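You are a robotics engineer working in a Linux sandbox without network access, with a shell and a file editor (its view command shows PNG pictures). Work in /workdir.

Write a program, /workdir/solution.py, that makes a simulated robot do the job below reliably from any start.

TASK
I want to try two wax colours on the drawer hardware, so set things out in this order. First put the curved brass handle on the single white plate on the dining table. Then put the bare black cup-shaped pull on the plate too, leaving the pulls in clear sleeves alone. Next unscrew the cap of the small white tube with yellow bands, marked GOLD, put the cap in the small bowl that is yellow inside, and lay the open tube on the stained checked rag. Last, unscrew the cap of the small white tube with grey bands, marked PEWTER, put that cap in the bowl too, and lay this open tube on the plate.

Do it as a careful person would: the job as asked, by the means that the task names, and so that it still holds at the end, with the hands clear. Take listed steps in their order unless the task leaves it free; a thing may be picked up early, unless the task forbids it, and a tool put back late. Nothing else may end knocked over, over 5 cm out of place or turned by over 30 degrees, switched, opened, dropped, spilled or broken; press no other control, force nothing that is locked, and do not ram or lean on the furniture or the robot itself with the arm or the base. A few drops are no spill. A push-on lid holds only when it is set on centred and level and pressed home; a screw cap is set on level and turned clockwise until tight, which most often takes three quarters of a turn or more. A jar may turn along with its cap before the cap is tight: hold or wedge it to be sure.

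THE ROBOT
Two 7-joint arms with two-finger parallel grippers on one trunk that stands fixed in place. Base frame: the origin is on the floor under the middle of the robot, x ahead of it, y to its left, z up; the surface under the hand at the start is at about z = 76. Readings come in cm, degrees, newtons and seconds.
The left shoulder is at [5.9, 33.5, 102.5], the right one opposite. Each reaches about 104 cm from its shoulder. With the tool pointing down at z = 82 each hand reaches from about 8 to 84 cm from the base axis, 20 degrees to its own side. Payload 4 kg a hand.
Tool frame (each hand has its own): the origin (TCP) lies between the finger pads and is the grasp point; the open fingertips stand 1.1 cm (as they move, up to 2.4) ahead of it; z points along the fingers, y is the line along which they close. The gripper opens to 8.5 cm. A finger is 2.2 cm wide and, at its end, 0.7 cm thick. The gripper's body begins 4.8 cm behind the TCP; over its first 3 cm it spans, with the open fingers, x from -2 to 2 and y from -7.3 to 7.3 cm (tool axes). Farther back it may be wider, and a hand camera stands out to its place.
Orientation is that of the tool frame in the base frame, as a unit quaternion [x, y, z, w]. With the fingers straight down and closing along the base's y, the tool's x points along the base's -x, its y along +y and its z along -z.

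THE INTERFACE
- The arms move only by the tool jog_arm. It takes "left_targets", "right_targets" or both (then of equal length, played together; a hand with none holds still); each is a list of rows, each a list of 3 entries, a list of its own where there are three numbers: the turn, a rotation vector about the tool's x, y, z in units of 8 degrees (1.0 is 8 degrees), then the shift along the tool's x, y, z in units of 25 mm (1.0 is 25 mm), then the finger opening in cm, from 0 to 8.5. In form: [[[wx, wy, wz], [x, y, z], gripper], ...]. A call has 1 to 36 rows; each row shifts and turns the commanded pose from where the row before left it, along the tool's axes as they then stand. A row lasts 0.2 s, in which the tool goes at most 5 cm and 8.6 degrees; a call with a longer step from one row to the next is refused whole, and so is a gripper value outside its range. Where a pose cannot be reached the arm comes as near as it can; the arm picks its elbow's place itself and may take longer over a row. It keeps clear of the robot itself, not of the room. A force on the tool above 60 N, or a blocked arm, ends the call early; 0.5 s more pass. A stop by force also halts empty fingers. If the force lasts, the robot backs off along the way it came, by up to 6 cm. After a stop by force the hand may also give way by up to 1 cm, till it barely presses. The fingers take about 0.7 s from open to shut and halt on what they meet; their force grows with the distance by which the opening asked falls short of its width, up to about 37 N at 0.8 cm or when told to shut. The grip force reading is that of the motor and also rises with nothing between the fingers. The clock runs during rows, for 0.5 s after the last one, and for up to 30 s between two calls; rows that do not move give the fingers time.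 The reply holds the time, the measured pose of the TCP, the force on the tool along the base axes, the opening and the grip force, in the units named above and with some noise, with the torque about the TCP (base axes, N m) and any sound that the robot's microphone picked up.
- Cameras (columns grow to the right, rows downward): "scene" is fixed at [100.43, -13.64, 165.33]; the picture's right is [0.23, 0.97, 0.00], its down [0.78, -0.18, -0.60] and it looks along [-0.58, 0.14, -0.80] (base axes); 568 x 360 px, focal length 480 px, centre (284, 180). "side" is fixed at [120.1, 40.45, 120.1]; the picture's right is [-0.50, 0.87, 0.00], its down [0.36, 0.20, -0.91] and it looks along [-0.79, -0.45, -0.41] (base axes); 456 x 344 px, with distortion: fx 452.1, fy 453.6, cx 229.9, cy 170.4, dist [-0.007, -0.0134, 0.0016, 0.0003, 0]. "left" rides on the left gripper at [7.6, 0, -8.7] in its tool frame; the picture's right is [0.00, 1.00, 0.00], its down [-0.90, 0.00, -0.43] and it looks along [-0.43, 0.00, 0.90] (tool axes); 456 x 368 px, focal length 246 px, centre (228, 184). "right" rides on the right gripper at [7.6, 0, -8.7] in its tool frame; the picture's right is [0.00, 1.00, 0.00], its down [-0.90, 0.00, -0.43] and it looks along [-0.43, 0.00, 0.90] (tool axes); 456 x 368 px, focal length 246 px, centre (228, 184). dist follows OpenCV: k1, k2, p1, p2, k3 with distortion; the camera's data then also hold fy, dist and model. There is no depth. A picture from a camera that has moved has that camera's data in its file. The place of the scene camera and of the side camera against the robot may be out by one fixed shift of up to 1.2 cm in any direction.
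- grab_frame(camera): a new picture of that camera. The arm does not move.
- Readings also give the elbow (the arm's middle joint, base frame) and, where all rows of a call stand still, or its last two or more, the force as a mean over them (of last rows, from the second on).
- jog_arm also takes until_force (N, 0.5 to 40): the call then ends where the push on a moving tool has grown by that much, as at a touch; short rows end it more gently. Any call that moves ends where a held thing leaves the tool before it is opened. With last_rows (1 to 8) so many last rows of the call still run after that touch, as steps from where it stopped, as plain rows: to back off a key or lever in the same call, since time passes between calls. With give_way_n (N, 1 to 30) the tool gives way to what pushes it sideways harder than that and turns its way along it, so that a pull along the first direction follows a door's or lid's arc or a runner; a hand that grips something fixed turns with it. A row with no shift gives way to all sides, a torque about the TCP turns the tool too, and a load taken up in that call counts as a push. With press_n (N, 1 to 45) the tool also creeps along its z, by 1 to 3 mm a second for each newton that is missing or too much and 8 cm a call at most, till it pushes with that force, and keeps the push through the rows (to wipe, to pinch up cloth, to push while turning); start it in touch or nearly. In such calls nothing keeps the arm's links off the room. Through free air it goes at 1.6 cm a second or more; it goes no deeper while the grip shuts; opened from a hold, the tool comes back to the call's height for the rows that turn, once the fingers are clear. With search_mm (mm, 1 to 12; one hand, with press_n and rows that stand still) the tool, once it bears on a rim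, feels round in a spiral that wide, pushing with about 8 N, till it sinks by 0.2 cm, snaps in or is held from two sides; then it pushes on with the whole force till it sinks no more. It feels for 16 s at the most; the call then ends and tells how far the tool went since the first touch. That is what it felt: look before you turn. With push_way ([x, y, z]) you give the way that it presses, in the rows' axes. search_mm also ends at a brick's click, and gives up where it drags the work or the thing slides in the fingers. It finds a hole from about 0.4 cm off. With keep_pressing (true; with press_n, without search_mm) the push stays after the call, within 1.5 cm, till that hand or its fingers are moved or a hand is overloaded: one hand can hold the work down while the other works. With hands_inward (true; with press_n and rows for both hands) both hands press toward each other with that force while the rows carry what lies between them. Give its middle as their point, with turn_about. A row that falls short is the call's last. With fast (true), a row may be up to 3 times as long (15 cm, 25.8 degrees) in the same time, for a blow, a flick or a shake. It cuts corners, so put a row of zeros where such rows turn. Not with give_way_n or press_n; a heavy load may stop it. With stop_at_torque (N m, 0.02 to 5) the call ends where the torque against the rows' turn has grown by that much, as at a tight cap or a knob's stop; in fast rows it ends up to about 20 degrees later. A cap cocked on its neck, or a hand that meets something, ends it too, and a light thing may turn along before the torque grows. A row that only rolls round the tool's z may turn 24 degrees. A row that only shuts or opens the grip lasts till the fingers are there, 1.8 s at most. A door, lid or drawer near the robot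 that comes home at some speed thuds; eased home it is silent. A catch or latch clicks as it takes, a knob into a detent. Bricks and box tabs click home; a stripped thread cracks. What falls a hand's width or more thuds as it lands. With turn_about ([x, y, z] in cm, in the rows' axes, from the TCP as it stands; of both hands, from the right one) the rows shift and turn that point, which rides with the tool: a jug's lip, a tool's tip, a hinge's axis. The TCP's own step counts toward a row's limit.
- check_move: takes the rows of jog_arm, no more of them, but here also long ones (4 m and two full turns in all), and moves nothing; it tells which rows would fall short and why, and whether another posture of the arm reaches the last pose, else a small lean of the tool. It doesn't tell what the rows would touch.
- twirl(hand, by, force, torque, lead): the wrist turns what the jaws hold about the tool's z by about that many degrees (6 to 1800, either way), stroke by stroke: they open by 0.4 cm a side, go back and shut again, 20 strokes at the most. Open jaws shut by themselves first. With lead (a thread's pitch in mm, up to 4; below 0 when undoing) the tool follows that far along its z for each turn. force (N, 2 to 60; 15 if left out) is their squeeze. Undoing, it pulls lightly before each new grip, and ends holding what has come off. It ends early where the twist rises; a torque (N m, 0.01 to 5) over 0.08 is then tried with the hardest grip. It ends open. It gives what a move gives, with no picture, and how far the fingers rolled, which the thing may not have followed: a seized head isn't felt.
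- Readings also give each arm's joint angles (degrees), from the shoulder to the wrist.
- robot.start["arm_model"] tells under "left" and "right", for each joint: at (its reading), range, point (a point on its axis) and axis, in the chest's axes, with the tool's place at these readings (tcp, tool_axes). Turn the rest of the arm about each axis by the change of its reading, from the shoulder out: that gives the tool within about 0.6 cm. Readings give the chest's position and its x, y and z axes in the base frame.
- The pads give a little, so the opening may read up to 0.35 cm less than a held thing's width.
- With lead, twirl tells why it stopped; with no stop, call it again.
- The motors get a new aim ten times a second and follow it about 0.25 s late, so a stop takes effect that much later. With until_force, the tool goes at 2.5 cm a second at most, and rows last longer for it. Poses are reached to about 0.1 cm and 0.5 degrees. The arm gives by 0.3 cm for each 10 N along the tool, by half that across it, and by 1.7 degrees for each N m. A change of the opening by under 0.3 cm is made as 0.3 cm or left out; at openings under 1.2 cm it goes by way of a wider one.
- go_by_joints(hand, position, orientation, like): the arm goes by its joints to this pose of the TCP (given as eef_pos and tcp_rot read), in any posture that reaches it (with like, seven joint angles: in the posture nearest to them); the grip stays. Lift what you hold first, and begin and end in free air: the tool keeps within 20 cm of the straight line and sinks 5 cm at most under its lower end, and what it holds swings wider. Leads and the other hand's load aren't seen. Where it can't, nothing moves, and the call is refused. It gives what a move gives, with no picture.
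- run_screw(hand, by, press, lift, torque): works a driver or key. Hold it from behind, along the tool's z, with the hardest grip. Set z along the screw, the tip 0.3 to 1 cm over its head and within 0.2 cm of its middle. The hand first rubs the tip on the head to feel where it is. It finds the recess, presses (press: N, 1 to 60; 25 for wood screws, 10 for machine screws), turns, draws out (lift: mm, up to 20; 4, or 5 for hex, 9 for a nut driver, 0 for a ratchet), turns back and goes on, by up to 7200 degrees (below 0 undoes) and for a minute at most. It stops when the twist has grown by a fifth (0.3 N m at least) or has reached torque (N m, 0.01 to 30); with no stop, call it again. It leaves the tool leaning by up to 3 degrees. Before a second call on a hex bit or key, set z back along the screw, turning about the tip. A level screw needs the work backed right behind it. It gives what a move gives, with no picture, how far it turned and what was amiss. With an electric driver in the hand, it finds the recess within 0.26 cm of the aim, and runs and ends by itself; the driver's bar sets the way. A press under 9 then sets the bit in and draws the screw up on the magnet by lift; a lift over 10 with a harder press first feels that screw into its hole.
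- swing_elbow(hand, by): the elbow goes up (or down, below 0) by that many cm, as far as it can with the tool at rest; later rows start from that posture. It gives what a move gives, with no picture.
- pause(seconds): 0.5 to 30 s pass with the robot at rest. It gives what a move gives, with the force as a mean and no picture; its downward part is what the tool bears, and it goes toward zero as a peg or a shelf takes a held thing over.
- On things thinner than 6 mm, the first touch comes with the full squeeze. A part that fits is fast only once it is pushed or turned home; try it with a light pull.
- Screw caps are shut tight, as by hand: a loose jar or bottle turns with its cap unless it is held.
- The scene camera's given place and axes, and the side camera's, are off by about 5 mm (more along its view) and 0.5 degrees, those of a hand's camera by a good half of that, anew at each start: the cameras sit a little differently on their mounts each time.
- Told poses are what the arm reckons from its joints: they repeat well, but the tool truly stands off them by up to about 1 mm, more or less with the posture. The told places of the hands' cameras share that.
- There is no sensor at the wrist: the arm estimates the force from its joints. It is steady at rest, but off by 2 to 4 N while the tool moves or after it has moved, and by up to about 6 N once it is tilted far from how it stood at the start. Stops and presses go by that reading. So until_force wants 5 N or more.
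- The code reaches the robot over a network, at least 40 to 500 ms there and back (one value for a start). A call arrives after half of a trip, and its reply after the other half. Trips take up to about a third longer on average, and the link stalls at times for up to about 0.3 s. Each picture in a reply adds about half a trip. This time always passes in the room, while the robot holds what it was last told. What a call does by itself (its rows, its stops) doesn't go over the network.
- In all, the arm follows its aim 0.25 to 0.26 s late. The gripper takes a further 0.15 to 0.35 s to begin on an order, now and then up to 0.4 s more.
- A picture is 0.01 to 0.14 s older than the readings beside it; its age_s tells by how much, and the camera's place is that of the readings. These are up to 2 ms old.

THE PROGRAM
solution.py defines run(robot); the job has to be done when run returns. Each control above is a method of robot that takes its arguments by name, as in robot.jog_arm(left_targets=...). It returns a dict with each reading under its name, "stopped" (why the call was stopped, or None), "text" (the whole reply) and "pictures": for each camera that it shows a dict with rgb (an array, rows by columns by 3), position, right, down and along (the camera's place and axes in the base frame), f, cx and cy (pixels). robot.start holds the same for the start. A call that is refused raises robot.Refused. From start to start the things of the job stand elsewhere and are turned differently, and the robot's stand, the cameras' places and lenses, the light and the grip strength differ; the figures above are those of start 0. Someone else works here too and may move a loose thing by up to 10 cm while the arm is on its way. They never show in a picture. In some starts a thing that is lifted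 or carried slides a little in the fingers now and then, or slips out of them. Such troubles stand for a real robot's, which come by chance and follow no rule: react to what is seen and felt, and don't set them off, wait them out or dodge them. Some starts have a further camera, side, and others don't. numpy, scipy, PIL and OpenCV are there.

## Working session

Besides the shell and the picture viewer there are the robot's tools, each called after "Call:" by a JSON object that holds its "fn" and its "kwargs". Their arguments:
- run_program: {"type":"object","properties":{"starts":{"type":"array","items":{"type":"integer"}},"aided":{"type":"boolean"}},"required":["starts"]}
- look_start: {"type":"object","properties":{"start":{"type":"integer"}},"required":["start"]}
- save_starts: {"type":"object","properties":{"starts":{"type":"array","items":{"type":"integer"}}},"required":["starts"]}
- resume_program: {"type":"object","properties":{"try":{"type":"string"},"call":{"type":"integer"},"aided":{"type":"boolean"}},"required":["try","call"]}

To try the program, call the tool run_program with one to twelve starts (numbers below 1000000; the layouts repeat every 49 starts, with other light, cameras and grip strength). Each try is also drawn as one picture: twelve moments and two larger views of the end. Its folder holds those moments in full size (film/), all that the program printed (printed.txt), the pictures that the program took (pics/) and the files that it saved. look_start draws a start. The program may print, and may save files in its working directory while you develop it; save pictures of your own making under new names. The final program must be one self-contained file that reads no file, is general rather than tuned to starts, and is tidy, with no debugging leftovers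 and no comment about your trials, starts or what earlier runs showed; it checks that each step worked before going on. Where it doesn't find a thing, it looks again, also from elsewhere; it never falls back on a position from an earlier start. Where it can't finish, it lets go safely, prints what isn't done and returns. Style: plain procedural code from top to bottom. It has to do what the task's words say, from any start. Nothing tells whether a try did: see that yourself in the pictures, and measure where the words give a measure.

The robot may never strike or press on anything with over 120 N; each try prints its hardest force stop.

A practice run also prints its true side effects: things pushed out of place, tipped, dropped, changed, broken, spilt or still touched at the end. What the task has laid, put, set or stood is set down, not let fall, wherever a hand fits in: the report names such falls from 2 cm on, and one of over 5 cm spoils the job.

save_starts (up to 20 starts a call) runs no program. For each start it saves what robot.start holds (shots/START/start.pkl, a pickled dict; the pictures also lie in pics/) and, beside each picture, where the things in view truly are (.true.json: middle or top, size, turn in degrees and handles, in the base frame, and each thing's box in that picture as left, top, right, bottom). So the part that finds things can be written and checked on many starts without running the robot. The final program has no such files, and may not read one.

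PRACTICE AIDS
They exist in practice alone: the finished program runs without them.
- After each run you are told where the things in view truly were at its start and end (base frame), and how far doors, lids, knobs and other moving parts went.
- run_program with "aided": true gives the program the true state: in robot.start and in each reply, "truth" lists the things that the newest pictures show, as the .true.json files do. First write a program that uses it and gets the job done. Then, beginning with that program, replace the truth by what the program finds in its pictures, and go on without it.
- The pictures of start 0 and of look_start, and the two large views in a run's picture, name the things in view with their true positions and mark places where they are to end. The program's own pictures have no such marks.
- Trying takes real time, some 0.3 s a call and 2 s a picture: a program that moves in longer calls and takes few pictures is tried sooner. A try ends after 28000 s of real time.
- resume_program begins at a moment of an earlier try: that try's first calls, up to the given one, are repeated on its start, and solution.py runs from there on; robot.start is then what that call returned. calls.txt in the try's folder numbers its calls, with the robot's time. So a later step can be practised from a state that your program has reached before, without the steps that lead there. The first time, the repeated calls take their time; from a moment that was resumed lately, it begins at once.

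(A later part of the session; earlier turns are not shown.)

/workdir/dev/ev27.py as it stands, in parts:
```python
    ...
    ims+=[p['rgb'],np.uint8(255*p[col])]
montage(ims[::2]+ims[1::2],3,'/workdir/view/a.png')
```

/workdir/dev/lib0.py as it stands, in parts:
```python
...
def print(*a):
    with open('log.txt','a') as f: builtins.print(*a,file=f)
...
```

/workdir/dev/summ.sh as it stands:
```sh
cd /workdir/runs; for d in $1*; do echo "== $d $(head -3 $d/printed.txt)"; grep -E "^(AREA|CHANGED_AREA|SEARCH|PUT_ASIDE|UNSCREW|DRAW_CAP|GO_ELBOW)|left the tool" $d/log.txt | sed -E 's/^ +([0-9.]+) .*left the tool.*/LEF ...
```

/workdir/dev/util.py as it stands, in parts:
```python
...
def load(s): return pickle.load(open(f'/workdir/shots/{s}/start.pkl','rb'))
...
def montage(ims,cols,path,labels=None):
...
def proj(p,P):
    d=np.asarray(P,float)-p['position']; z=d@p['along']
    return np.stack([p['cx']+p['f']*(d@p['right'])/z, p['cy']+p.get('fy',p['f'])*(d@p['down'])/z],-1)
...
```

Call:
{"fn": "run_program", "kwargs": {"starts": [1001,1005,1009,1013,1017,1021,1025,1029,1033,1037,1041,1045]}}

```text
start 1001: the program ran to its end; ended at 364 s after 168 calls; force stops 0; side effects: none; picture: runs/048_start1001/film.png
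truly, at the start (base frame, cm): curved brass handle middle [52.8, 5.7, 76.5], turned -164.0 degrees; tea plate middle [33.5, 1.9, 77.0], turned 106.0 degrees; cup pull middle [63.3, 17.8, 77.1], turned -158.0 degrees; gold wax tube middle [46.6, -13.6, 76.7], turned 110.0 degrees; small bowl middle [28.7, -21.4, 78.3], turned -18.0 degrees; checked rag middle [42.9, 23.0, 76.3], its own corners [[37.8, 31.7, 76.8], [35.5, 21.0, 76.3], [52.8, 15.3, 76.1], [53.7, 19.9, 76.6]], 100% lying open; pewter wax tube middle [45.3, -24.0, 76.7], turned 120.0 degrees; tube cap middle [50.1, -12.3, 77.2], turned 110.0 degrees; tube cap middle [48.5, -22.1, 77.2], turned 120.0 degrees; pull sleeve middle [62.7, -6.8, 77.0], its own corners [[55.8, -11.7, 76.9], [64.4, -15.3, 76.4], [69.0, -1.4, 77.0], [61.2, 1.4, 77.0]], 93% lying open; pull sleeve middle [61.9, -24.3, 77.0], its own corners [[65.4, -16.6, 76.8], [56.2, -17.8, 76.4], [59.2, -32.1, 77.0], [67.3, -30.7, 77.0]], 92% lying open; wrapped cup pull middle [63.0, -5.7, 77.2], turned -110.0 degrees; wrapped cup pull middle [62.2, -25.4, 77.2], turned 100.0 degrees; screw bag middle [75.8, 9.1, 76.4], its own corners [[79.0, 8.6, 76.2], [77.1, 12.1, 76.2], [72.8, 9.5, 76.5], [74.4, 6.4, 76.5]], 98% lying open; empty sleeve middle [56.0, -42.8, 76.1], its own corners [[52.7, -51.2, 76.2], [61.9, -49.5, 76.3], [59.2, -34.8, 76.1], [50.2, -36.4, 76.3]], 100% lying open; tube cap middle [92.6, 23.6, 77.2], turned -60.0 degrees
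truly, at the end (base frame, cm): curved brass handle middle [38.0, 2.1, 78.1], turned -92.0 degrees; tea plate middle [33.2, 1.9, 77.0], turned 105.0 degrees; cup pull middle [30.0, 1.9, 77.6], turned 90.0 degrees; gold wax tube middle [43.4, 21.7, 76.9], turned -118.0 degrees; small bowl middle [28.7, -21.4, 78.3], turned -18.0 degrees; checked rag middle [42.9, 23.0, 76.3], its own corners [[37.8, 31.6, 76.9], [35.5, 21.0, 76.2], [52.7, 15.3, 76.1], [53.7, 19.8, 76.8]], 100% lying open; pewter wax tube middle [35.2, 2.0, 77.2], turned -174.0 degrees; empty sleeve middle [56.0, -42.8, 76.1], its own corners [[52.7, -51.2, 76.2], [61.9, -49.5, 76.3], [59.2, -34.8, 76.1], [50.2, -36.4, 76.3]], 100% lying open; tube cap middle [28.7, -22.6, 77.4], turned -92.0 degrees; tube cap middle [28.9, -19.9, 77.4], turned -93.0 degrees; wrapped cup pull middle [62.2, -25.4, 77.2], turned 100.0 degrees; pull sleeve middle [61.9, -24.3, 77.0], its own corners [[65.4, -16.6, 76.8], [56.2, -17.8, 76.4], [59.2, -32.1, 77.0], [67.3, -30.7, 77.0]], 92% lying open; pull sleeve middle [73.2, -40.0, 77.0], its own corners [[65.3, -37.2, 76.8], [67.3, -46.4, 76.4], [81.3, -42.1, 77.0], [79.2, -34.2, 77.1]], 92% lying open; wrapped cup pull middle [74.3, -39.7, 77.2], turned -165.0 degrees; pull sleeve middle [62.7, -6.8, 77.0], its own corners [[55.8, -11.7, 76.9], [64.4, -15.3, 76.4], [69.0, -1.4, 77.0], [61.2, 1.4, 77.0]], 93% lying open; machine screw middle [69.7, -58.1, 76.3], turned -20.0 degrees

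start 1005: the program ran to its end; ended at 322 s after 159 calls; force stops 0; side effects: none; picture: runs/048_start1005/film.png
truly, at the start (base frame, cm): curved brass handle middle [57.1, 23.6, 76.5], turned 103.0 degrees; tea plate middle [31.9, 2.9, 77.0], turned 103.0 degrees; cup pull middle [64.3, 9.9, 77.1], turned -51.0 degrees; gold wax tube middle [46.6, -13.6, 76.7], turned 110.0 degrees; small bowl middle [37.0, -46.5, 78.3], turned -162.0 degrees; checked rag middle [42.9, 23.0, 76.3], its own corners [[37.8, 31.7, 76.8], [35.5, 21.0, 76.3], [52.8, 15.3, 76.1], [53.7, 19.9, 76.6]], 100% lying open; pewter wax tube middle [45.3, -24.0, 76.7], turned 120.0 degrees; tube cap middle [48.5, -22.1, 77.2], turned 120.0 degrees; tube cap middle [50.1, -12.3, 77.2], turned 110.0 degrees; pull sleeve middle [61.9, -24.3, 77.0], its own corners [[65.4, -16.6, 76.8], [56.2, -17.8, 76.4], [59.2, -32.1, 77.0], [67.3, -30.7, 77.0]], 92% lying open; wrapped cup pull middle [62.2, -25.4, 77.2], turned 100.0 degrees; pull sleeve middle [62.7, -6.8, 77.0], its own corners [[55.8, -11.7, 76.9], [64.4, -15.3, 76.4], [69.0, -1.4, 77.0], [61.2, 1.4, 77.0]], 93% lying open; wrapped cup pull middle [63.0, -5.7, 77.2], turned -110.0 degrees; empty sleeve middle [56.0, -42.8, 76.1], its own corners [[52.7, -51.2, 76.2], [61.9, -49.5, 76.3], [59.2, -34.8, 76.1], [50.2, -36.4, 76.3]], 100% lying open; machine screw middle [75.2, 9.5, 76.4], turned 37.0 degrees; machine screw middle [75.8, 9.2, 76.4], turned -142.0 degrees
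truly, at the end (base frame, cm): curved brass handle middle [37.1, 2.9, 78.1], turned -90.0 degrees; tea plate middle [31.9, 2.9, 77.0], turned 103.0 degrees; cup pull middle [29.0, 3.2, 77.6], turned 85.0 degrees; gold wax tube middle [43.7, 21.7, 76.9], turned -116.0 degrees; small bowl middle [37.0, -46.5, 78.3], turned -162.0 degrees; checked rag middle [42.9, 23.0, 76.3], its own corners [[37.8, 31.6, 76.9], [35.5, 21.0, 76.3], [52.7, 15.3, 76.1], [53.7, 19.9, 76.8]], 100% lying open; pewter wax tube middle [34.4, 2.2, 77.2], turned -175.0 degrees; tube cap middle [38.0, -45.6, 77.4], turned -142.0 degrees; tube cap middle [36.0, -47.2, 77.4], turned -143.0 degrees; empty sleeve middle [56.0, -42.8, 76.1], its own corners [[52.7, -51.2, 76.2], [61.9, -49.5, 76.3], [59.2, -34.8, 76.1], [50.2, -36.4, 76.3]], 100% lying open; wrapped cup pull middle [62.2, -25.4, 77.2], turned 100.0 degrees; pull sleeve middle [61.9, -24.3, 77.0], its own corners [[65.4, -16.6, 76.8], [56.2, -17.8, 76.4], [59.2, -32.1, 77.0], [67.3, -30.7, 77.0]], 92% lying open; pull sleeve middle [73.2, -40.0, 77.0], its own corners [[65.3, -37.2, 76.8], [67.3, -46.4, 76.4], [81.3, -42.1, 77.0], [79.2, -34.2, 77.1]], 92% lying open; wrapped cup pull middle [74.3, -39.7, 77.2], turned -165.0 degrees; pull sleeve middle [62.7, -6.8, 77.0], its own corners [[55.8, -11.7, 76.9], [64.4, -15.3, 76.4], [69.0, -1.4, 77.0], [61.2, 1.4, 77.0]], 93% lying open; machine screw middle [69.7, -58.1, 76.3], turned -20.0 degrees

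start 1009: the program ran to its end; ended at 339 s after 170 calls; force stops 0; side effects: none; picture: runs/048_start1009/film.png
truly, at the start (base frame, cm): curved brass handle middle [73.3, -2.1, 76.5], turned -93.0 degrees; tea plate middle [40.0, 8.0, 77.0], turned -90.0 degrees; cup pull middle [59.6, 25.0, 77.1], turned -65.0 degrees; gold wax tube middle [46.6, -8.6, 76.7], turned 110.0 degrees; small bowl middle [31.7, -13.5, 78.3], turned 171.0 degrees; checked rag middle [42.9, 28.0, 76.3], its own corners [[37.8, 36.7, 76.8], [35.5, 26.0, 76.3], [52.8, 20.3, 76.1], [53.7, 24.9, 76.6]], 100% lying open; pewter wax tube middle [45.3, -19.0, 76.7], turned 120.0 degrees; tube cap middle [48.5, -17.1, 77.2], turned 120.0 degrees; tube cap middle [50.1, -7.3, 77.2], turned 110.0 degrees; pull sleeve middle [61.9, -19.3, 77.0], its own corners [[65.4, -11.6, 76.8], [56.2, -12.8, 76.4], [59.2, -27.1, 77.0], [67.3, -25.7, 77.0]], 92% lying open; wrapped cup pull middle [62.2, -20.4, 77.2], turned 100.0 degrees; pull sleeve middle [62.7, -1.8, 77.0], its own corners [[55.8, -6.7, 76.9], [64.4, -10.3, 76.4], [69.0, 3.6, 77.0], [61.2, 6.4, 77.0]], 93% lying open; wrapped cup pull middle [63.0, -0.7, 77.2], turned -110.0 degrees; empty sleeve middle [56.0, -37.8, 76.1], its own corners [[52.7, -46.2, 76.2], [61.9, -44.5, 76.3], [59.2, -29.8, 76.1], [50.2, -31.4, 76.3]], 100% lying open; machine screw middle [75.2, 14.5, 76.4], turned 37.0 degrees; machine screw middle [75.8, 14.2, 76.4], turned -142.0 degrees
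truly, at the end (base frame, cm): curved brass handle middle [44.9, 7.9, 78.0], turned -89.0 degrees; tea plate middle [40.0, 8.0, 77.0], turned -90.0 degrees; cup pull middle [36.8, 7.9, 77.6], turned 91.0 degrees; gold wax tube middle [43.3, 26.7, 76.9], turned -116.0 degrees; small bowl middle [31.7, -13.5, 78.3], turned 171.0 degrees; checked rag middle [42.9, 28.0, 76.3], its own corners [[37.8, 36.6, 76.9], [35.5, 26.0, 76.2], [52.8, 20.3, 76.1], [53.7, 24.9, 76.8]], 100% lying open; pewter wax tube middle [42.6, 8.0, 77.2], turned -177.0 degrees; empty sleeve middle [56.0, -37.8, 76.1], its own corners [[52.7, -46.2, 76.2], [61.9, -44.5, 76.3], [59.2, -29.8, 76.1], [50.2, -31.4, 76.3]], 100% lying open; tube cap middle [31.8, -14.7, 77.4], turned -82.0 degrees; tube cap middle [31.5, -12.1, 77.4], turned -81.0 degrees; wrapped cup pull middle [62.2, -20.4, 77.2], turned 100.0 degrees; pull sleeve middle [61.9, -19.3, 77.0], its own corners [[65.4, -11.6, 76.8], [56.2, -12.8, 76.4], [59.2, -27.1, 77.0], [67.3, -25.7, 77.0]], 92% lying open; pull sleeve middle [73.2, -35.0, 77.0], its own corners [[65.3, -32.2, 76.8], [67.3, -41.4, 76.4], [81.3, -37.1, 77.0], [79.2, -29.2, 77.1]], 92% lying open; wrapped cup pull middle [74.3, -34.7, 77.2], turned -165.0 degrees; machine screw middle [69.7, -53.1, 76.3], turned -20.0 degrees; machine screw middle [69.8, -56.4, 76.3], turned 8.0 degrees

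start 1013: the program ran to its end; ended at 359 s after 179 calls; force stops 0; side effects: none; picture: runs/048_start1013/film.png
truly, at the start (base frame, cm): curved brass handle middle [69.5, 14.6, 76.5], turned 164.0 degrees; tea plate middle [50.1, 0.3, 77.0], turned 178.0 degrees; cup pull middle [66.9, 24.7, 77.1], turned -1.0 degrees; gold wax tube middle [51.6, -13.6, 76.7], turned 110.0 degrees; small bowl middle [41.0, -49.2, 78.3], turned 106.0 degrees; checked rag middle [47.9, 23.0, 76.3], its own corners [[42.8, 31.7, 76.8], [40.5, 21.0, 76.3], [57.8, 15.3, 76.1], [58.7, 19.9, 76.6]], 100% lying open; pewter wax tube middle [50.3, -24.0, 76.7], turned 120.0 degrees; tube cap middle [53.5, -22.1, 77.2], turned 120.0 degrees; tube cap middle [55.1, -12.3, 77.2], turned 110.0 degrees; pull sleeve middle [66.9, -24.3, 77.0], its own corners [[70.4, -16.6, 76.8], [61.2, -17.8, 76.4], [64.2, -32.1, 77.0], [72.3, -30.7, 77.0]], 92% lying open; wrapped cup pull middle [67.2, -25.4, 77.2], turned 100.0 degrees; pull sleeve middle [67.7, -6.8, 77.0], its own corners [[60.8, -11.7, 76.9], [69.4, -15.3, 76.4], [74.0, -1.4, 77.0], [66.2, 1.4, 77.0]], 93% lying open; empty sleeve middle [61.0, -42.8, 76.1], its own corners [[57.7, -51.2, 76.2], [66.9, -49.5, 76.3], [64.2, -34.8, 76.1], [55.2, -36.4, 76.3]], 100% lying open; wrapped cup pull middle [68.0, -5.7, 77.2], turned -110.0 degrees; machine screw middle [80.2, 9.5, 76.4], turned 37.0 degrees; machine screw middle [80.8, 9.2, 76.4], turned -142.0 degrees
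truly, at the end (base frame, cm): curved brass handle middle [55.0, 0.2, 78.1], turned -91.0 degrees; tea plate middle [50.1, 0.3, 77.0], turned 178.0 degrees; cup pull middle [47.1, 0.4, 77.6], turned 90.0 degrees; gold wax tube middle [48.9, 21.9, 76.9], turned -117.0 degrees; small bowl middle [41.0, -49.2, 78.3], turned 106.0 degrees; checked rag middle [47.9, 23.0, 76.3], its own corners [[42.7, 31.6, 76.9], [40.5, 21.0, 76.3], [57.8, 15.3, 76.1], [58.7, 19.9, 76.7]], 100% lying open; pewter wax tube middle [53.3, 0.2, 77.2], turned 179.0 degrees; tube cap middle [42.1, -48.3, 77.4], turned -139.0 degrees; tube cap middle [40.0, -49.8, 77.4], turned -144.0 degrees; empty sleeve middle [61.0, -42.8, 76.1], its own corners [[57.7, -51.2, 76.2], [66.9, -49.5, 76.3], [64.2, -34.8, 76.1], [55.2, -36.4, 76.3]], 100% lying open; wrapped cup pull middle [67.2, -25.4, 77.2], turned 100.0 degrees; pull sleeve middle [66.9, -24.3, 77.0], its own corners [[70.4, -16.6, 76.8], [61.2, -17.8, 76.4], [64.2, -32.1, 77.0], [72.3, -30.7, 77.0]], 92% lying open; pull sleeve middle [78.2, -40.0, 77.0], its own corners [[70.3, -37.2, 76.8], [72.3, -46.4, 76.4], [86.3, -42.1, 77.0], [84.2, -34.2, 77.1]], 92% lying open

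start 1017: the program ran to its end; ended at 355 s after 166 calls; force stops 0; side effects: none; picture: runs/048_start1017/film.png
truly, at the start (base frame, cm): curved brass handle middle [52.0, 3.2, 76.5], turned -93.0 degrees; tea plate middle [30.3, 1.1, 77.0], turned -173.0 degrees; cup pull middle [78.4, 5.2, 77.1], turned -88.0 degrees; gold wax tube middle [46.6, -8.6, 76.7], turned 110.0 degrees; small bowl middle [29.4, -50.9, 78.3], turned 111.0 degrees; checked rag middle [42.9, 28.0, 76.3], its own corners [[37.8, 36.7, 76.8], [35.5, 26.0, 76.3], [52.8, 20.3, 76.1], [53.7, 24.9, 76.6]], 100% lying open; pewter wax tube middle [45.3, -19.0, 76.7], turned 120.0 degrees; tube cap middle [48.5, -17.1, 77.2], turned 120.0 degrees; pull sleeve middle [61.9, -19.3, 77.0], its own corners [[65.4, -11.6, 76.8], [56.2, -12.8, 76.4], [59.2, -27.1, 77.0], [67.3, -25.7, 77.0]], 92% lying open; wrapped cup pull middle [62.2, -20.4, 77.2], turned 100.0 degrees; tube cap middle [50.1, -7.3, 77.2], turned 110.0 degrees; empty sleeve middle [56.0, -37.8, 76.1], its own corners [[52.7, -46.2, 76.2], [61.9, -44.5, 76.3], [59.2, -29.8, 76.1], [50.2, -31.4, 76.3]], 100% lying open; wrapped cup pull middle [63.0, -0.7, 77.2], turned -110.0 degrees; machine screw middle [75.2, 14.5, 76.4], turned 37.0 degrees; machine screw middle [75.8, 14.2, 76.4], turned -142.0 degrees; screw bag middle [75.8, 14.1, 76.4], its own corners [[79.0, 13.6, 76.2], [77.1, 17.1, 76.2], [72.8, 14.5, 76.5], [74.4, 11.4, 76.5]], 98% lying open
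truly, at the end (base frame, cm): curved brass handle middle [34.9, 1.0, 78.0], turned -91.0 degrees; tea plate middle [30.3, 1.1, 77.0], turned -173.0 degrees; cup pull middle [27.4, 1.5, 77.6], turned 86.0 degrees; gold wax tube middle [44.0, 27.0, 76.9], turned -118.0 degrees; small bowl middle [29.4, -50.9, 78.3], turned 111.0 degrees; checked rag middle [42.9, 28.0, 76.3], its own corners [[37.8, 36.6, 76.9], [35.5, 26.0, 76.3], [52.8, 20.3, 76.1], [53.7, 24.9, 76.7]], 100% lying open; pewter wax tube middle [33.1, 1.0, 77.2], turned -176.0 degrees; empty sleeve middle [56.0, -37.8, 76.1], its own corners [[52.7, -46.2, 76.2], [61.9, -44.5, 76.3], [59.2, -29.8, 76.1], [50.2, -31.4, 76.3]], 100% lying open; tube cap middle [30.4, -50.4, 77.4], turned -157.0 degrees; tube cap middle [28.2, -51.3, 77.4], turned -159.0 degrees; wrapped cup pull middle [62.2, -20.4, 77.2], turned 100.0 degrees; pull sleeve middle [61.9, -19.3, 77.0], its own corners [[65.4, -11.6, 76.8], [56.2, -12.8, 76.4], [59.2, -27.1, 77.0], [67.3, -25.7, 77.0]], 92% lying open; pull sleeve middle [73.2, -35.0, 77.0], its own corners [[65.3, -32.2, 76.8], [67.3, -41.4, 76.4], [81.3, -37.1, 77.0], [79.2, -29.2, 77.1]], 92% lying open; wrapped cup pull middle [74.3, -34.7, 77.2], turned -165.0 degrees; machine screw middle [69.7, -53.1, 76.3], turned -20.0 degrees; machine screw middle [69.8, -56.4, 76.3], turned 8.0 degrees

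start 1021: the program ran to its end; ended at 322 s after 159 calls; force stops 0; side effects: none; picture: runs/048_start1021/film.png
truly, at the start (base frame, cm): curved brass handle middle [60.1, 6.2, 76.5], turned -20.0 degrees; tea plate middle [37.6, -0.4, 77.0], turned 86.0 degrees; cup pull middle [57.7, 25.7, 77.1], turned 120.0 degrees; gold wax tube middle [46.6, -13.6, 76.7], turned 110.0 degrees; small bowl middle [40.8, -38.2, 78.3], turned -148.0 degrees; checked rag middle [42.9, 23.0, 76.3], its own corners [[37.8, 31.7, 76.8], [35.5, 21.0, 76.3], [52.7, 15.3, 76.1], [53.7, 19.9, 76.6]], 100% lying open; pewter wax tube middle [45.3, -24.0, 76.7], turned 120.0 degrees; tube cap middle [48.6, -22.1, 77.2], turned 120.0 degrees; tube cap middle [50.1, -12.3, 77.2], turned 110.0 degrees; pull sleeve middle [62.0, -24.3, 77.0], its own corners [[65.4, -16.6, 76.8], [56.2, -17.8, 76.4], [59.2, -32.1, 77.0], [67.3, -30.7, 77.0]], 92% lying open; wrapped cup pull middle [62.2, -25.4, 77.2], turned 100.0 degrees; pull sleeve middle [62.7, -6.8, 77.0], its own corners [[55.8, -11.7, 76.9], [64.4, -15.2, 76.4], [69.0, -1.4, 77.0], [61.2, 1.5, 77.0]], 93% lying open; wrapped cup pull middle [63.0, -5.7, 77.2], turned -110.0 degrees; empty sleeve middle [56.0, -42.8, 76.1], its own corners [[52.7, -51.1, 76.2], [61.9, -49.5, 76.3], [59.2, -34.8, 76.1], [50.2, -36.4, 76.3]], 100% lying open
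truly, at the end (base frame, cm): curved brass handle middle [42.5, -0.4, 78.1], turned -90.0 degrees; tea plate middle [37.6, -0.4, 77.0], turned 86.0 degrees; cup pull middle [34.5, -0.4, 77.6], turned 90.0 degrees; gold wax tube middle [42.8, 22.5, 76.9], turned -121.0 degrees; small bowl middle [40.8, -38.2, 78.3], turned -148.0 degrees; checked rag middle [42.9, 23.0, 76.3], its own corners [[37.8, 31.7, 76.9], [35.5, 21.0, 76.3], [52.7, 15.3, 76.1], [53.7, 19.9, 76.7]], 100% lying open; pewter wax tube middle [40.0, -0.5, 77.2], turned -175.0 degrees; tube cap middle [41.7, -37.1, 77.4], turned -126.0 degrees; tube cap middle [40.0, -39.1, 77.4], turned -127.0 degrees; empty sleeve middle [56.0, -42.8, 76.1], its own corners [[52.7, -51.1, 76.2], [61.9, -49.5, 76.3], [59.2, -34.8, 76.1], [50.2, -36.4, 76.3]], 100% lying open; wrapped cup pull middle [62.2, -25.4, 77.2], turned 100.0 degrees; pull sleeve middle [62.0, -24.3, 77.0], its own corners [[65.4, -16.6, 76.8], [56.2, -17.8, 76.4], [59.2, -32.1, 77.0], [67.3, -30.7, 77.0]], 92% lying open; pull sleeve middle [73.3, -40.0, 77.0], its own corners [[65.3, -37.2, 76.8], [67.3, -46.3, 76.4], [81.3, -42.1, 77.0], [79.2, -34.1, 77.1]], 92% lying open; wrapped cup pull middle [74.4, -39.6, 77.2], turned -165.0 degrees; pull sleeve middle [62.7, -6.8, 77.0], its own corners [[55.8, -11.7, 76.9], [64.4, -15.2, 76.4], [69.0, -1.4, 77.0], [61.2, 1.5, 77.0]], 93% lying open; machine screw middle [69.7, -58.1, 76.3], turned -20.0 degrees

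start 1025: the program ran to its end; ended at 307 s after 156 calls; force stops 0; side effects: none; picture: runs/048_start1025/film.png
truly, at the start (base frame, cm): curved brass handle middle [59.6, 11.3, 76.5], turned 180.0 degrees; tea plate middle [38.8, 1.4, 77.0], turned 8.0 degrees; cup pull middle [70.3, 23.1, 77.1], turned -83.0 degrees; gold wax tube middle [51.6, -13.6, 76.7], turned 110.0 degrees; small bowl middle [47.6, -49.5, 78.3], turned 86.0 degrees; checked rag middle [47.9, 23.0, 76.3], its own corners [[42.8, 31.7, 76.8], [40.5, 21.0, 76.3], [57.7, 15.3, 76.1], [58.7, 19.9, 76.6]], 100% lying open; pewter wax tube middle [50.3, -24.0, 76.7], turned 120.0 degrees; tube cap middle [53.6, -22.1, 77.2], turned 120.0 degrees; tube cap middle [55.1, -12.3, 77.2], turned 110.0 degrees; pull sleeve middle [67.0, -24.3, 77.0], its own corners [[70.4, -16.6, 76.8], [61.2, -17.8, 76.4], [64.2, -32.1, 77.0], [72.3, -30.7, 77.0]], 92% lying open; wrapped cup pull middle [67.2, -25.4, 77.2], turned 100.0 degrees; pull sleeve middle [67.7, -6.8, 77.0], its own corners [[60.8, -11.7, 76.9], [69.4, -15.2, 76.4], [74.0, -1.4, 77.0], [66.2, 1.5, 77.0]], 93% lying open; wrapped cup pull middle [68.0, -5.7, 77.2], turned -110.0 degrees; empty sleeve middle [61.0, -42.8, 76.1], its own corners [[57.7, -51.1, 76.2], [66.9, -49.5, 76.3], [64.2, -34.8, 76.1], [55.2, -36.4, 76.3]], 100% lying open
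truly, at the end (base frame, cm): curved brass handle middle [43.6, 1.3, 78.1], turned -90.0 degrees; tea plate middle [38.8, 1.4, 77.0], turned 8.0 degrees; cup pull middle [35.6, 1.2, 77.6], turned 93.0 degrees; gold wax tube middle [48.0, 22.3, 76.9], turned -123.0 degrees; small bowl middle [47.6, -49.5, 78.3], turned 86.0 degrees; checked rag middle [47.9, 23.0, 76.3], its own corners [[42.8, 31.7, 76.9], [40.5, 21.0, 76.3], [57.7, 15.3, 76.1], [58.7, 19.9, 76.8]], 100% lying open; pewter wax tube middle [41.8, 1.0, 77.2], turned -179.0 degrees; tube cap middle [48.6, -48.6, 77.4], turned -137.0 degrees; tube cap middle [46.7, -50.3, 77.4], turned -139.0 degrees; empty sleeve middle [61.0, -42.8, 76.1], its own corners [[57.7, -51.1, 76.2], [66.9, -49.5, 76.3], [64.2, -34.8, 76.1], [55.2, -36.4, 76.3]], 100% lying open; wrapped cup pull middle [67.2, -25.4, 77.2], turned 100.0 degrees; pull sleeve middle [67.0, -24.3, 77.0], its own corners [[70.4, -16.6, 76.8], [61.2, -17.8, 76.4], [64.2, -32.1, 77.0], [72.3, -30.7, 77.0]], 92% lying open; pull sleeve middle [78.3, -40.0, 77.0], its own corners [[70.3, -37.2, 76.8], [72.3, -46.3, 76.4], [86.3, -42.1, 77.0], [84.2, -34.1, 77.1]], 92% lying open

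start 1029: the program ran to its end; ended at 359 s after 164 calls; force stops 0; side effects: none; picture: runs/048_start1029/film.png
truly, at the start (base frame, cm): curved brass handle middle [64.0, 10.8, 76.5], turned -166.0 degrees; tea plate middle [43.5, 8.6, 77.0], turned 6.0 degrees; cup pull middle [66.3, 30.0, 77.1], turned 103.0 degrees; gold wax tube middle [46.6, -8.6, 76.7], turned 110.0 degrees; small bowl middle [40.1, -39.2, 78.3], turned -133.0 degrees; checked rag middle [42.9, 28.0, 76.3], its own corners [[37.8, 36.7, 76.8], [35.5, 26.0, 76.3], [52.8, 20.3, 76.1], [53.7, 24.9, 76.6]], 100% lying open; pewter wax tube middle [45.3, -19.0, 76.7], turned 120.0 degrees; tube cap middle [48.5, -17.1, 77.2], turned 120.0 degrees; tube cap middle [50.1, -7.3, 77.2], turned 110.0 degrees; pull sleeve middle [61.9, -19.3, 77.0], its own corners [[65.4, -11.6, 76.8], [56.2, -12.8, 76.4], [59.2, -27.1, 77.0], [67.3, -25.7, 77.0]], 92% lying open; wrapped cup pull middle [62.2, -20.4, 77.2], turned 100.0 degrees; pull sleeve middle [62.7, -1.8, 77.0], its own corners [[55.8, -6.7, 76.9], [64.4, -10.3, 76.4], [69.0, 3.6, 77.0], [61.2, 6.4, 77.0]], 93% lying open; wrapped cup pull middle [63.0, -0.7, 77.2], turned -110.0 degrees; empty sleeve middle [56.0, -37.8, 76.1], its own corners [[52.7, -46.2, 76.2], [61.9, -44.5, 76.3], [59.2, -29.8, 76.1], [50.2, -31.4, 76.3]], 100% lying open; pull sleeve middle [73.2, -35.0, 77.0], its own corners [[65.3, -32.2, 76.8], [67.3, -41.4, 76.4], [81.3, -37.1, 77.0], [79.2, -29.2, 77.1]], 92% lying open; wrapped cup pull middle [74.3, -34.7, 77.2], turned -165.0 degrees
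truly, at the end (base frame, cm): curved brass handle middle [48.5, 8.2, 78.1], turned -90.0 degrees; tea plate middle [43.5, 8.6, 77.0], turned 6.0 degrees; cup pull middle [40.4, 8.4, 77.6], turned 92.0 degrees; gold wax tube middle [43.1, 27.0, 76.9], turned -114.0 degrees; small bowl middle [40.1, -39.2, 78.3], turned -133.0 degrees; checked rag middle [42.9, 28.0, 76.3], its own corners [[37.8, 36.6, 76.9], [35.5, 26.0, 76.2], [52.8, 20.3, 76.1], [53.7, 24.9, 76.8]], 100% lying open; pewter wax tube middle [45.9, 8.6, 77.2], turned -175.0 degrees; tube cap middle [41.1, -37.8, 77.4], turned -129.0 degrees; tube cap middle [39.4, -39.9, 77.4], turned -129.0 degrees; empty sleeve middle [56.0, -37.8, 76.1], its own corners [[52.7, -46.2, 76.2], [61.9, -44.5, 76.3], [59.2, -29.8, 76.1], [50.2, -31.4, 76.3]], 100% lying open; wrapped cup pull middle [62.2, -20.4, 77.2], turned 100.0 degrees; pull sleeve middle [61.9, -19.3, 77.0], its own corners [[65.4, -11.6, 76.8], [56.2, -12.8, 76.4], [59.2, -27.1, 77.0], [67.3, -25.7, 77.0]], 92% lying open; pull sleeve middle [73.2, -35.0, 77.0], its own corners [[65.3, -32.2, 76.8], [67.3, -41.4, 76.4], [81.3, -37.1, 77.0], [79.2, -29.2, 77.1]], 92% lying open; wrapped cup pull middle [74.3, -34.7, 77.2], turned -165.0 degrees; machine screw middle [69.7, -53.1, 76.3], turned -20.0 degrees; machine screw middle [69.8, -56.4, 76.3], turned 8.0 degrees

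start 1033: the program ran to its end; ended at 329 s after 162 calls; force stops 0; side effects: none; picture: runs/048_start1033/film.png
truly, at the start (base frame, cm): curved brass handle middle [67.6, 12.7, 76.5], turned -163.0 degrees; tea plate middle [43.9, 7.0, 77.0], turned 153.0 degrees; cup pull middle [64.2, 30.2, 77.1], turned 66.0 degrees; gold wax tube middle [51.6, -8.6, 76.7], turned 110.0 degrees; small bowl middle [34.2, -44.0, 78.3], turned -135.0 degrees; checked rag middle [47.9, 28.0, 76.3], its own corners [[42.8, 36.7, 76.8], [40.5, 26.0, 76.3], [57.7, 20.3, 76.1], [58.7, 24.9, 76.6]], 100% lying open; pewter wax tube middle [50.3, -19.0, 76.7], turned 120.0 degrees; tube cap middle [53.6, -17.1, 77.2], turned 120.0 degrees; tube cap middle [55.1, -7.3, 77.2], turned 110.0 degrees; pull sleeve middle [67.0, -19.3, 77.0], its own corners [[70.4, -11.6, 76.8], [61.2, -12.8, 76.4], [64.2, -27.1, 77.0], [72.3, -25.7, 77.0]], 92% lying open; wrapped cup pull middle [67.2, -20.4, 77.2], turned 100.0 degrees; pull sleeve middle [67.7, -1.8, 77.0], its own corners [[60.8, -6.7, 76.9], [69.4, -10.2, 76.4], [74.0, 3.6, 77.0], [66.2, 6.5, 77.0]], 93% lying open; wrapped cup pull middle [68.0, -0.7, 77.2], turned -110.0 degrees; empty sleeve middle [61.0, -37.8, 76.1], its own corners [[57.7, -46.1, 76.2], [66.9, -44.5, 76.3], [64.2, -29.8, 76.1], [55.2, -31.4, 76.3]], 100% lying open
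truly, at the end (base frame, cm): curved brass handle middle [48.8, 7.1, 78.1], turned -90.0 degrees; tea plate middle [43.9, 7.0, 77.0], turned 153.0 degrees; cup pull middle [40.8, 7.2, 77.6], turned 87.0 degrees; gold wax tube middle [49.0, 27.4, 76.9], turned -122.0 degrees; small bowl middle [34.2, -44.0, 78.3], turned -135.0 degrees; checked rag middle [47.9, 28.0, 76.3], its own corners [[42.8, 36.6, 76.9], [40.5, 26.0, 76.3], [57.7, 20.3, 76.1], [58.7, 24.9, 76.8]], 100% lying open; pewter wax tube middle [46.5, 7.1, 77.2], turned -175.0 degrees; tube cap middle [35.1, -43.0, 77.4], turned -143.0 degrees; tube cap middle [33.2, -44.8, 77.4], turned -143.0 degrees; empty sleeve middle [61.0, -37.8, 76.1], its own corners [[57.7, -46.1, 76.2], [66.9, -44.5, 76.3], [64.2, -29.8, 76.1], [55.2, -31.4, 76.3]], 100% lying open; wrapped cup pull middle [67.2, -20.4, 77.2], turned 100.0 degrees; pull sleeve middle [67.0, -19.3, 77.0], its own corners [[70.4, -11.6, 76.8], [61.2, -12.8, 76.4], [64.2, -27.1, 77.0], [72.3, -25.7, 77.0]], 92% lying open; pull sleeve middle [78.3, -35.0, 77.0], its own corners [[70.3, -32.2, 76.8], [72.3, -41.3, 76.4], [86.3, -37.1, 77.0], [84.2, -29.1, 77.1]], 92% lying open; wrapped cup pull middle [79.4, -34.6, 77.2], turned -165.0 degrees

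start 1037: the program ran to its end; ended at 340 s after 159 calls; force stops 0; side effects: none; picture: runs/048_start1037/film.png
truly, at the start (base frame, cm): curved brass handle middle [59.4, 18.2, 76.5], turned -84.0 degrees; tea plate middle [42.9, 2.7, 77.0], turned 173.0 degrees; cup pull middle [60.6, 29.3, 77.1], turned -1.0 degrees; gold wax tube middle [46.6, -13.6, 76.7], turned 110.0 degrees; small bowl middle [27.7, -50.5, 78.3], turned 175.0 degrees; checked rag middle [42.9, 23.0, 76.3], its own corners [[37.8, 31.7, 76.8], [35.5, 21.0, 76.3], [52.7, 15.3, 76.1], [53.7, 19.9, 76.6]], 100% lying open; pewter wax tube middle [45.3, -24.0, 76.7], turned 120.0 degrees; tube cap middle [48.6, -22.1, 77.2], turned 120.0 degrees; tube cap middle [50.1, -12.3, 77.2], turned 110.0 degrees; pull sleeve middle [62.0, -24.3, 77.0], its own corners [[65.4, -16.6, 76.8], [56.2, -17.8, 76.4], [59.2, -32.1, 77.0], [67.3, -30.7, 77.0]], 92% lying open; wrapped cup pull middle [62.2, -25.4, 77.2], turned 100.0 degrees; pull sleeve middle [62.7, -6.8, 77.0], its own corners [[55.8, -11.7, 76.9], [64.4, -15.2, 76.4], [69.0, -1.4, 77.0], [61.2, 1.5, 77.0]], 93% lying open; wrapped cup pull middle [63.0, -5.7, 77.2], turned -110.0 degrees; empty sleeve middle [56.0, -42.8, 76.1], its own corners [[52.7, -51.1, 76.2], [61.9, -49.5, 76.3], [59.2, -34.8, 76.1], [50.2, -36.4, 76.3]], 100% lying open; machine screw middle [75.2, 9.5, 76.4], turned 37.0 degrees; pull sleeve middle [73.3, -40.0, 77.0], its own corners [[65.3, -37.2, 76.8], [67.3, -46.3, 76.4], [81.3, -42.1, 77.0], [79.2, -34.1, 77.1]], 92% lying open
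truly, at the end (base frame, cm): curved brass handle middle [47.9, 2.6, 78.1], turned -91.0 degrees; tea plate middle [42.9, 2.7, 77.0], turned 173.0 degrees; cup pull middle [39.8, 2.7, 77.6], turned 91.0 degrees; gold wax tube middle [43.2, 22.1, 76.9], turned -116.0 degrees; small bowl middle [27.7, -50.5, 78.3], turned 175.0 degrees; checked rag middle [42.9, 23.0, 76.3], its own corners [[37.8, 31.7, 76.9], [35.5, 21.0, 76.2], [52.8, 15.3, 76.1], [53.7, 19.9, 76.7]], 100% lying open; pewter wax tube middle [45.2, 2.7, 77.2], turned -174.0 degrees; empty sleeve middle [56.0, -42.8, 76.1], its own corners [[52.7, -51.1, 76.2], [61.9, -49.5, 76.3], [59.2, -34.8, 76.1], [50.2, -36.4, 76.3]], 100% lying open; tube cap middle [29.0, -49.9, 77.4], turned -158.0 degrees; tube cap middle [26.5, -50.9, 77.4], turned -160.0 degrees; wrapped cup pull middle [62.2, -25.4, 77.2], turned 100.0 degrees; pull sleeve middle [62.0, -24.3, 77.0], its own corners [[65.4, -16.6, 76.8], [56.2, -17.8, 76.4], [59.2, -32.1, 77.0], [67.3, -30.7, 77.0]], 92% lying open; pull sleeve middle [73.3, -40.0, 77.0], its own corners [[65.3, -37.2, 76.8], [67.3, -46.3, 76.4], [81.3, -42.1, 77.0], [79.2, -34.1, 77.1]], 92% lying open; wrapped cup pull middle [74.4, -39.6, 77.2], turned -165.0 degrees; pull sleeve middle [62.7, -6.8, 77.0], its own corners [[55.8, -11.7, 76.9], [64.4, -15.2, 76.4], [69.0, -1.4, 77.0], [61.2, 1.5, 77.0]], 93% lying open; machine screw middle [69.7, -58.1, 76.3], turned -20.0 degrees

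start 1041: the program ran to its end; ended at 326 s after 161 calls; force stops 0; side effects: none; picture: runs/048_start1041/film.png
truly, at the start (base frame, cm): curved brass handle middle [50.2, 10.6, 76.5], turned 3.0 degrees; tea plate middle [30.6, 0.7, 77.0], turned -175.0 degrees; cup pull middle [59.5, 21.7, 77.1], turned 32.0 degrees; gold wax tube middle [46.6, -8.6, 76.7], turned 110.0 degrees; small bowl middle [34.9, -44.2, 78.3], turned -88.0 degrees; checked rag middle [42.9, 28.0, 76.3], its own corners [[37.8, 36.7, 76.8], [35.5, 26.0, 76.3], [52.8, 20.3, 76.1], [53.7, 24.9, 76.6]], 100% lying open; pewter wax tube middle [45.3, -19.0, 76.7], turned 120.0 degrees; tube cap middle [48.5, -17.1, 77.2], turned 120.0 degrees; tube cap middle [50.1, -7.3, 77.2], turned 110.0 degrees; pull sleeve middle [61.9, -19.3, 77.0], its own corners [[65.4, -11.6, 76.8], [56.2, -12.8, 76.4], [59.2, -27.1, 77.0], [67.3, -25.7, 77.0]], 92% lying open; wrapped cup pull middle [62.2, -20.4, 77.2], turned 100.0 degrees; pull sleeve middle [62.7, -1.8, 77.0], its own corners [[55.8, -6.7, 76.9], [64.4, -10.3, 76.4], [69.0, 3.6, 77.0], [61.2, 6.4, 77.0]], 93% lying open; wrapped cup pull middle [63.0, -0.7, 77.2], turned -110.0 degrees; empty sleeve middle [56.0, -37.8, 76.1], its own corners [[52.7, -46.2, 76.2], [61.9, -44.5, 76.3], [59.2, -29.8, 76.1], [50.2, -31.4, 76.3]], 100% lying open; machine screw middle [75.2, 14.5, 76.4], turned 37.0 degrees; machine screw middle [75.8, 14.2, 76.4], turned -142.0 degrees
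truly, at the end (base frame, cm): curved brass handle middle [35.2, 0.8, 78.0], turned -89.0 degrees; tea plate middle [30.6, 0.7, 77.0], turned -175.0 degrees; cup pull middle [27.4, 0.8, 77.6], turned 89.0 degrees; gold wax tube middle [43.8, 27.2, 76.9], turned -121.0 degrees; small bowl middle [34.9, -44.2, 78.3], turned -88.0 degrees; checked rag middle [42.9, 28.0, 76.3], its own corners [[37.8, 36.6, 76.9], [35.5, 26.0, 76.3], [52.7, 20.3, 76.1], [53.7, 24.9, 76.7]], 100% lying open; pewter wax tube middle [33.4, 0.2, 77.2], turned -179.0 degrees; tube cap middle [35.8, -43.4, 77.4], turned -142.0 degrees; tube cap middle [33.8, -45.1, 77.4], turned -141.0 degrees; empty sleeve middle [56.0, -37.8, 76.1], its own corners [[52.7, -46.2, 76.2], [61.9, -44.5, 76.3], [59.2, -29.8, 76.1], [50.2, -31.4, 76.3]], 100% lying open; wrapped cup pull middle [62.2, -20.4, 77.2], turned 100.0 degrees; pull sleeve middle [61.9, -19.3, 77.0], its own corners [[65.4, -11.6, 76.8], [56.2, -12.8, 76.4], [59.2, -27.1, 77.0], [67.3, -25.7, 77.0]], 92% lying open; pull sleeve middle [73.2, -35.0, 77.0], its own corners [[65.3, -32.2, 76.8], [67.3, -41.4, 76.4], [81.3, -37.1, 77.0], [79.2, -29.2, 77.1]], 92% lying open; wrapped cup pull middle [74.3, -34.7, 77.2], turned -165.0 degrees; machine screw middle [69.7, -53.1, 76.3], turned -20.0 degrees; machine screw middle [69.8, -56.4, 76.3], turned 8.0 degrees

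start 1045: the program ran to its end; ended at 317 s after 168 calls; force stops 0; side effects: none; picture: runs/048_start1045/film.png
truly, at the start (base frame, cm): curved brass handle middle [63.8, 7.0, 76.5], turned -1.0 degrees; tea plate middle [33.6, 3.9, 77.0], turned 1.0 degrees; cup pull middle [64.3, 21.6, 77.1], turned 139.0 degrees; gold wax tube middle [46.6, -13.6, 76.7], turned 110.0 degrees; small bowl middle [31.9, -45.7, 78.3], turned 146.0 degrees; checked rag middle [42.9, 23.0, 76.3], its own corners [[37.8, 31.7, 76.8], [35.5, 21.0, 76.3], [52.8, 15.3, 76.1], [53.7, 19.9, 76.6]], 100% lying open; pewter wax tube middle [45.3, -24.0, 76.7], turned 120.0 degrees; tube cap middle [48.5, -22.1, 77.2], turned 120.0 degrees; tube cap middle [50.1, -12.3, 77.2], turned 110.0 degrees; pull sleeve middle [61.9, -24.3, 77.0], its own corners [[65.4, -16.6, 76.8], [56.2, -17.8, 76.4], [59.2, -32.1, 77.0], [67.3, -30.7, 77.0]], 92% lying open; wrapped cup pull middle [62.2, -25.4, 77.2], turned 100.0 degrees; pull sleeve middle [62.7, -6.8, 77.0], its own corners [[55.8, -11.7, 76.9], [64.4, -15.3, 76.4], [69.0, -1.4, 77.0], [61.2, 1.4, 77.0]], 93% lying open; wrapped cup pull middle [63.0, -5.7, 77.2], turned -110.0 degrees; empty sleeve middle [56.0, -42.8, 76.1], its own corners [[52.7, -51.2, 76.2], [61.9, -49.5, 76.3], [59.2, -34.8, 76.1], [50.2, -36.4, 76.3]], 100% lying open; pull sleeve middle [73.2, -40.0, 77.0], its own corners [[65.3, -37.2, 76.8], [67.3, -46.4, 76.4], [81.3, -42.1, 77.0], [79.2, -34.2, 77.1]], 92% lying open; wrapped cup pull middle [74.3, -39.7, 77.2], turned -165.0 degrees
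truly, at the end (base frame, cm): curved brass handle middle [38.8, 4.0, 78.1], turned -90.0 degrees; tea plate middle [33.6, 3.9, 77.0], turned 1.0 degrees; cup pull middle [30.4, 3.9, 77.6], turned 90.0 degrees; gold wax tube middle [43.7, 22.1, 76.9], turned -121.0 degrees; small bowl middle [31.9, -45.7, 78.3], turned 146.0 degrees; checked rag middle [42.9, 23.0, 76.3], its own corners [[37.8, 31.6, 76.9], [35.5, 21.0, 76.3], [52.7, 15.3, 76.1], [53.7, 19.9, 76.8]], 100% lying open; pewter wax tube middle [35.9, 3.3, 77.2], turned -174.0 degrees; tube cap middle [33.0, -44.8, 77.4], turned -145.0 degrees; tube cap middle [30.9, -46.3, 77.4], turned -143.0 degrees; empty sleeve middle [56.0, -42.8, 76.1], its own corners [[52.7, -51.2, 76.2], [61.9, -49.5, 76.3], [59.2, -34.8, 76.1], [50.2, -36.4, 76.3]], 100% lying open; wrapped cup pull middle [62.2, -25.4, 77.2], turned 100.0 degrees; pull sleeve middle [61.9, -24.3, 77.0], its own corners [[65.4, -16.6, 76.8], [56.2, -17.8, 76.4], [59.2, -32.1, 77.0], [67.3, -30.7, 77.0]], 92% lying open; pull sleeve middle [73.2, -40.0, 77.0], its own corners [[65.3, -37.2, 76.8], [67.3, -46.4, 76.4], [81.3, -42.1, 77.0], [79.2, -34.2, 77.1]], 92% lying open; wrapped cup pull middle [74.3, -39.7, 77.2], turned -165.0 degrees; pull sleeve middle [62.7, -6.8, 77.0], its own corners [[55.8, -11.7, 76.9], [64.4, -15.3, 76.4], [69.0, -1.4, 77.0], [61.2, 1.4, 77.0]], 93% lying open; machine screw middle [69.7, -58.1, 76.3], turned -20.0 degrees
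```

```bash
cd /workdir/dev; md5sum ../solution.py; ls ../runs ../shots | grep -E '10[0-4][0-9]$' | tr '\n' ' '; echo; for p in p1_motion p2_vision p3_task; do cp $p.py ${p}_v48.py; done; python - <<'E'
from util import *
from PIL import Image
ims=[];lab=[]
for d in sorted(glob.glob('../runs/048_*')):
    fs=[f for f in sorted(glob.glob(d+'/pics/*.png')) if '000_' not in f]
    seq=''
    for f in fs:
        c=os.path.basename(f)[4]; z=json.load(open(f[:-3]+'json'))['position'][2]
        seq+= '|' if c=='s' else (c if z>105 else c.upper())
    print(d[-4:],seq,sum(ch.isupper() for ch in seq),repr(open(d+'/printed.txt').read()))
    L=[f for f in fs if 'left' in f][-1]; R=[f for f in fs if 'right' in f][-1]
    ims.append(np.vstack([np.array(Image.open(f).convert('RGB'))[:215,110:346] for f in(L,R)])); lab.append(d[-4:])
montage(ims,6,'/workdir/view/a.png',lab)
E
```

```text
08eeccbfd613fd2f7545ff84d62bcfaf  ../solution.py
048_start1001 048_start1005 048_start1009 048_start1013 048_start1017 048_start1021 048_start1025 048_start1029 048_start1033 048_start1037 048_start1041 048_start1045 
1001 |r|lLLLLLL|rLLLRRLLLLLRRLL 20 ''
1005 |rLLLLLL|rLLLRRLLLLLRRLL 20 ''
1009 |ll|rRRRLLL|rLLLRRLLLLLRRLL 20 ''
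1013 LLLLLLLLL|rLLLRRLLLLLRRLL 23 ''
1017 |rRRR|rLLL|rLLLRRLLLLLRRLL 20 ''
1021 |lRRRLLLLLLRRLLLLLRRLL 20 ''
1025 LLLLLL|rLLLRRLLLLLRRLL 20 ''
1029 |l|lLLLLLL|rLLLRRLLLLLRRLL 20 ''
1033 |lLLLLLL|rLLLRRLLLLLRRLL 20 ''
1037 |rLLLLLL|rLLLRRLLLLLRRLL 20 ''
1041 |rLLLLLL|rLLLRRLLLLLRRLL 20 ''
1045 |r|lLLLLLL|rLLLRRLLLLLRRLL 20 ''
```

View /workdir/view/a.png

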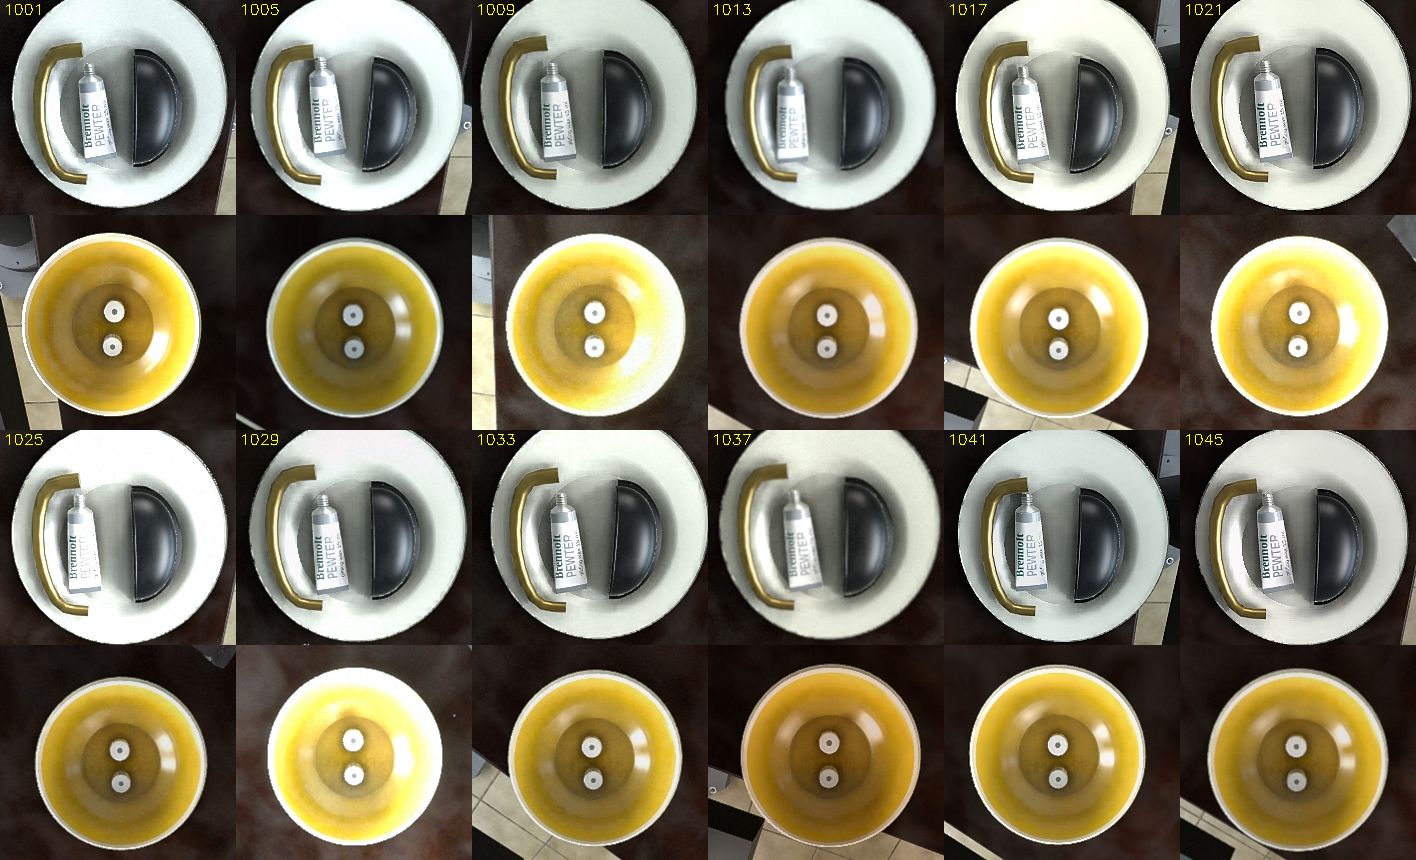

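```bash
cd /workdir/dev; python - <<'E'
from util import *
from PIL import Image
def pics(d): return [f for f in sorted(glob.glob(d+'/pics/*.png')) if '000_' not in f]
for d in sorted(glob.glob('../runs/046_*')+glob.glob('../runs/047_*')):
    seq=''
    for f in pics(d):
        c=os.path.basename(f)[4]; z=json.load(open(f[:-3]+'json'))['position'][2]
        seq+= '|' if c=='s' else (c if z>105 else c.upper())
    print(d[8:],seq,sum(ch.isupper() for ch in seq))
fs=pics('../runs/048_start1013')[:8]
montage([cv2.resize(np.array(Image.open(f).convert('RGB')),(304,245),interpolation=cv2.INTER_AREA) for f in fs],4,'/workdir/view/a.png',[os.path.basename(f) for f in fs])
E
```

```text
046_start39 |rRRRLLL|rLLLRRLLLLLRRLL 20
046_start40 |l|rrLLLLLL|rLLLRRLLLLLRRLL 20
046_start41 RRRLLLLLLRRLLLLLRRLL 20
046_start42 |rLLLLLL|rLLLRRLLLLLRRLL 20
046_start43 LLLLLLLLLLLLLR|rrrrrrrrrrrlllllRR|rrrR|rrR|rrrrrrrrrrrlllllRLR 21
046_start44 |r|rLLL|rRRR|rLLLRRLLRRLLLRRLL 22
046_start45 |rLLLLLL|rLLLRRLLLLLRRLL 20
046_start46 |l|l|lLLL|rrLLL|rLLLRRLLLLLRRLL 20
046_start47 |r|lLLL|rlLLL|rLLLLLRRLLLLLRRLL 22
046_start48 |rLLLLLL|rLLLLRRLLRRLLLRRLL 23
047_start43 LLLLLLLLLRRLLLLLRRLL 20
```

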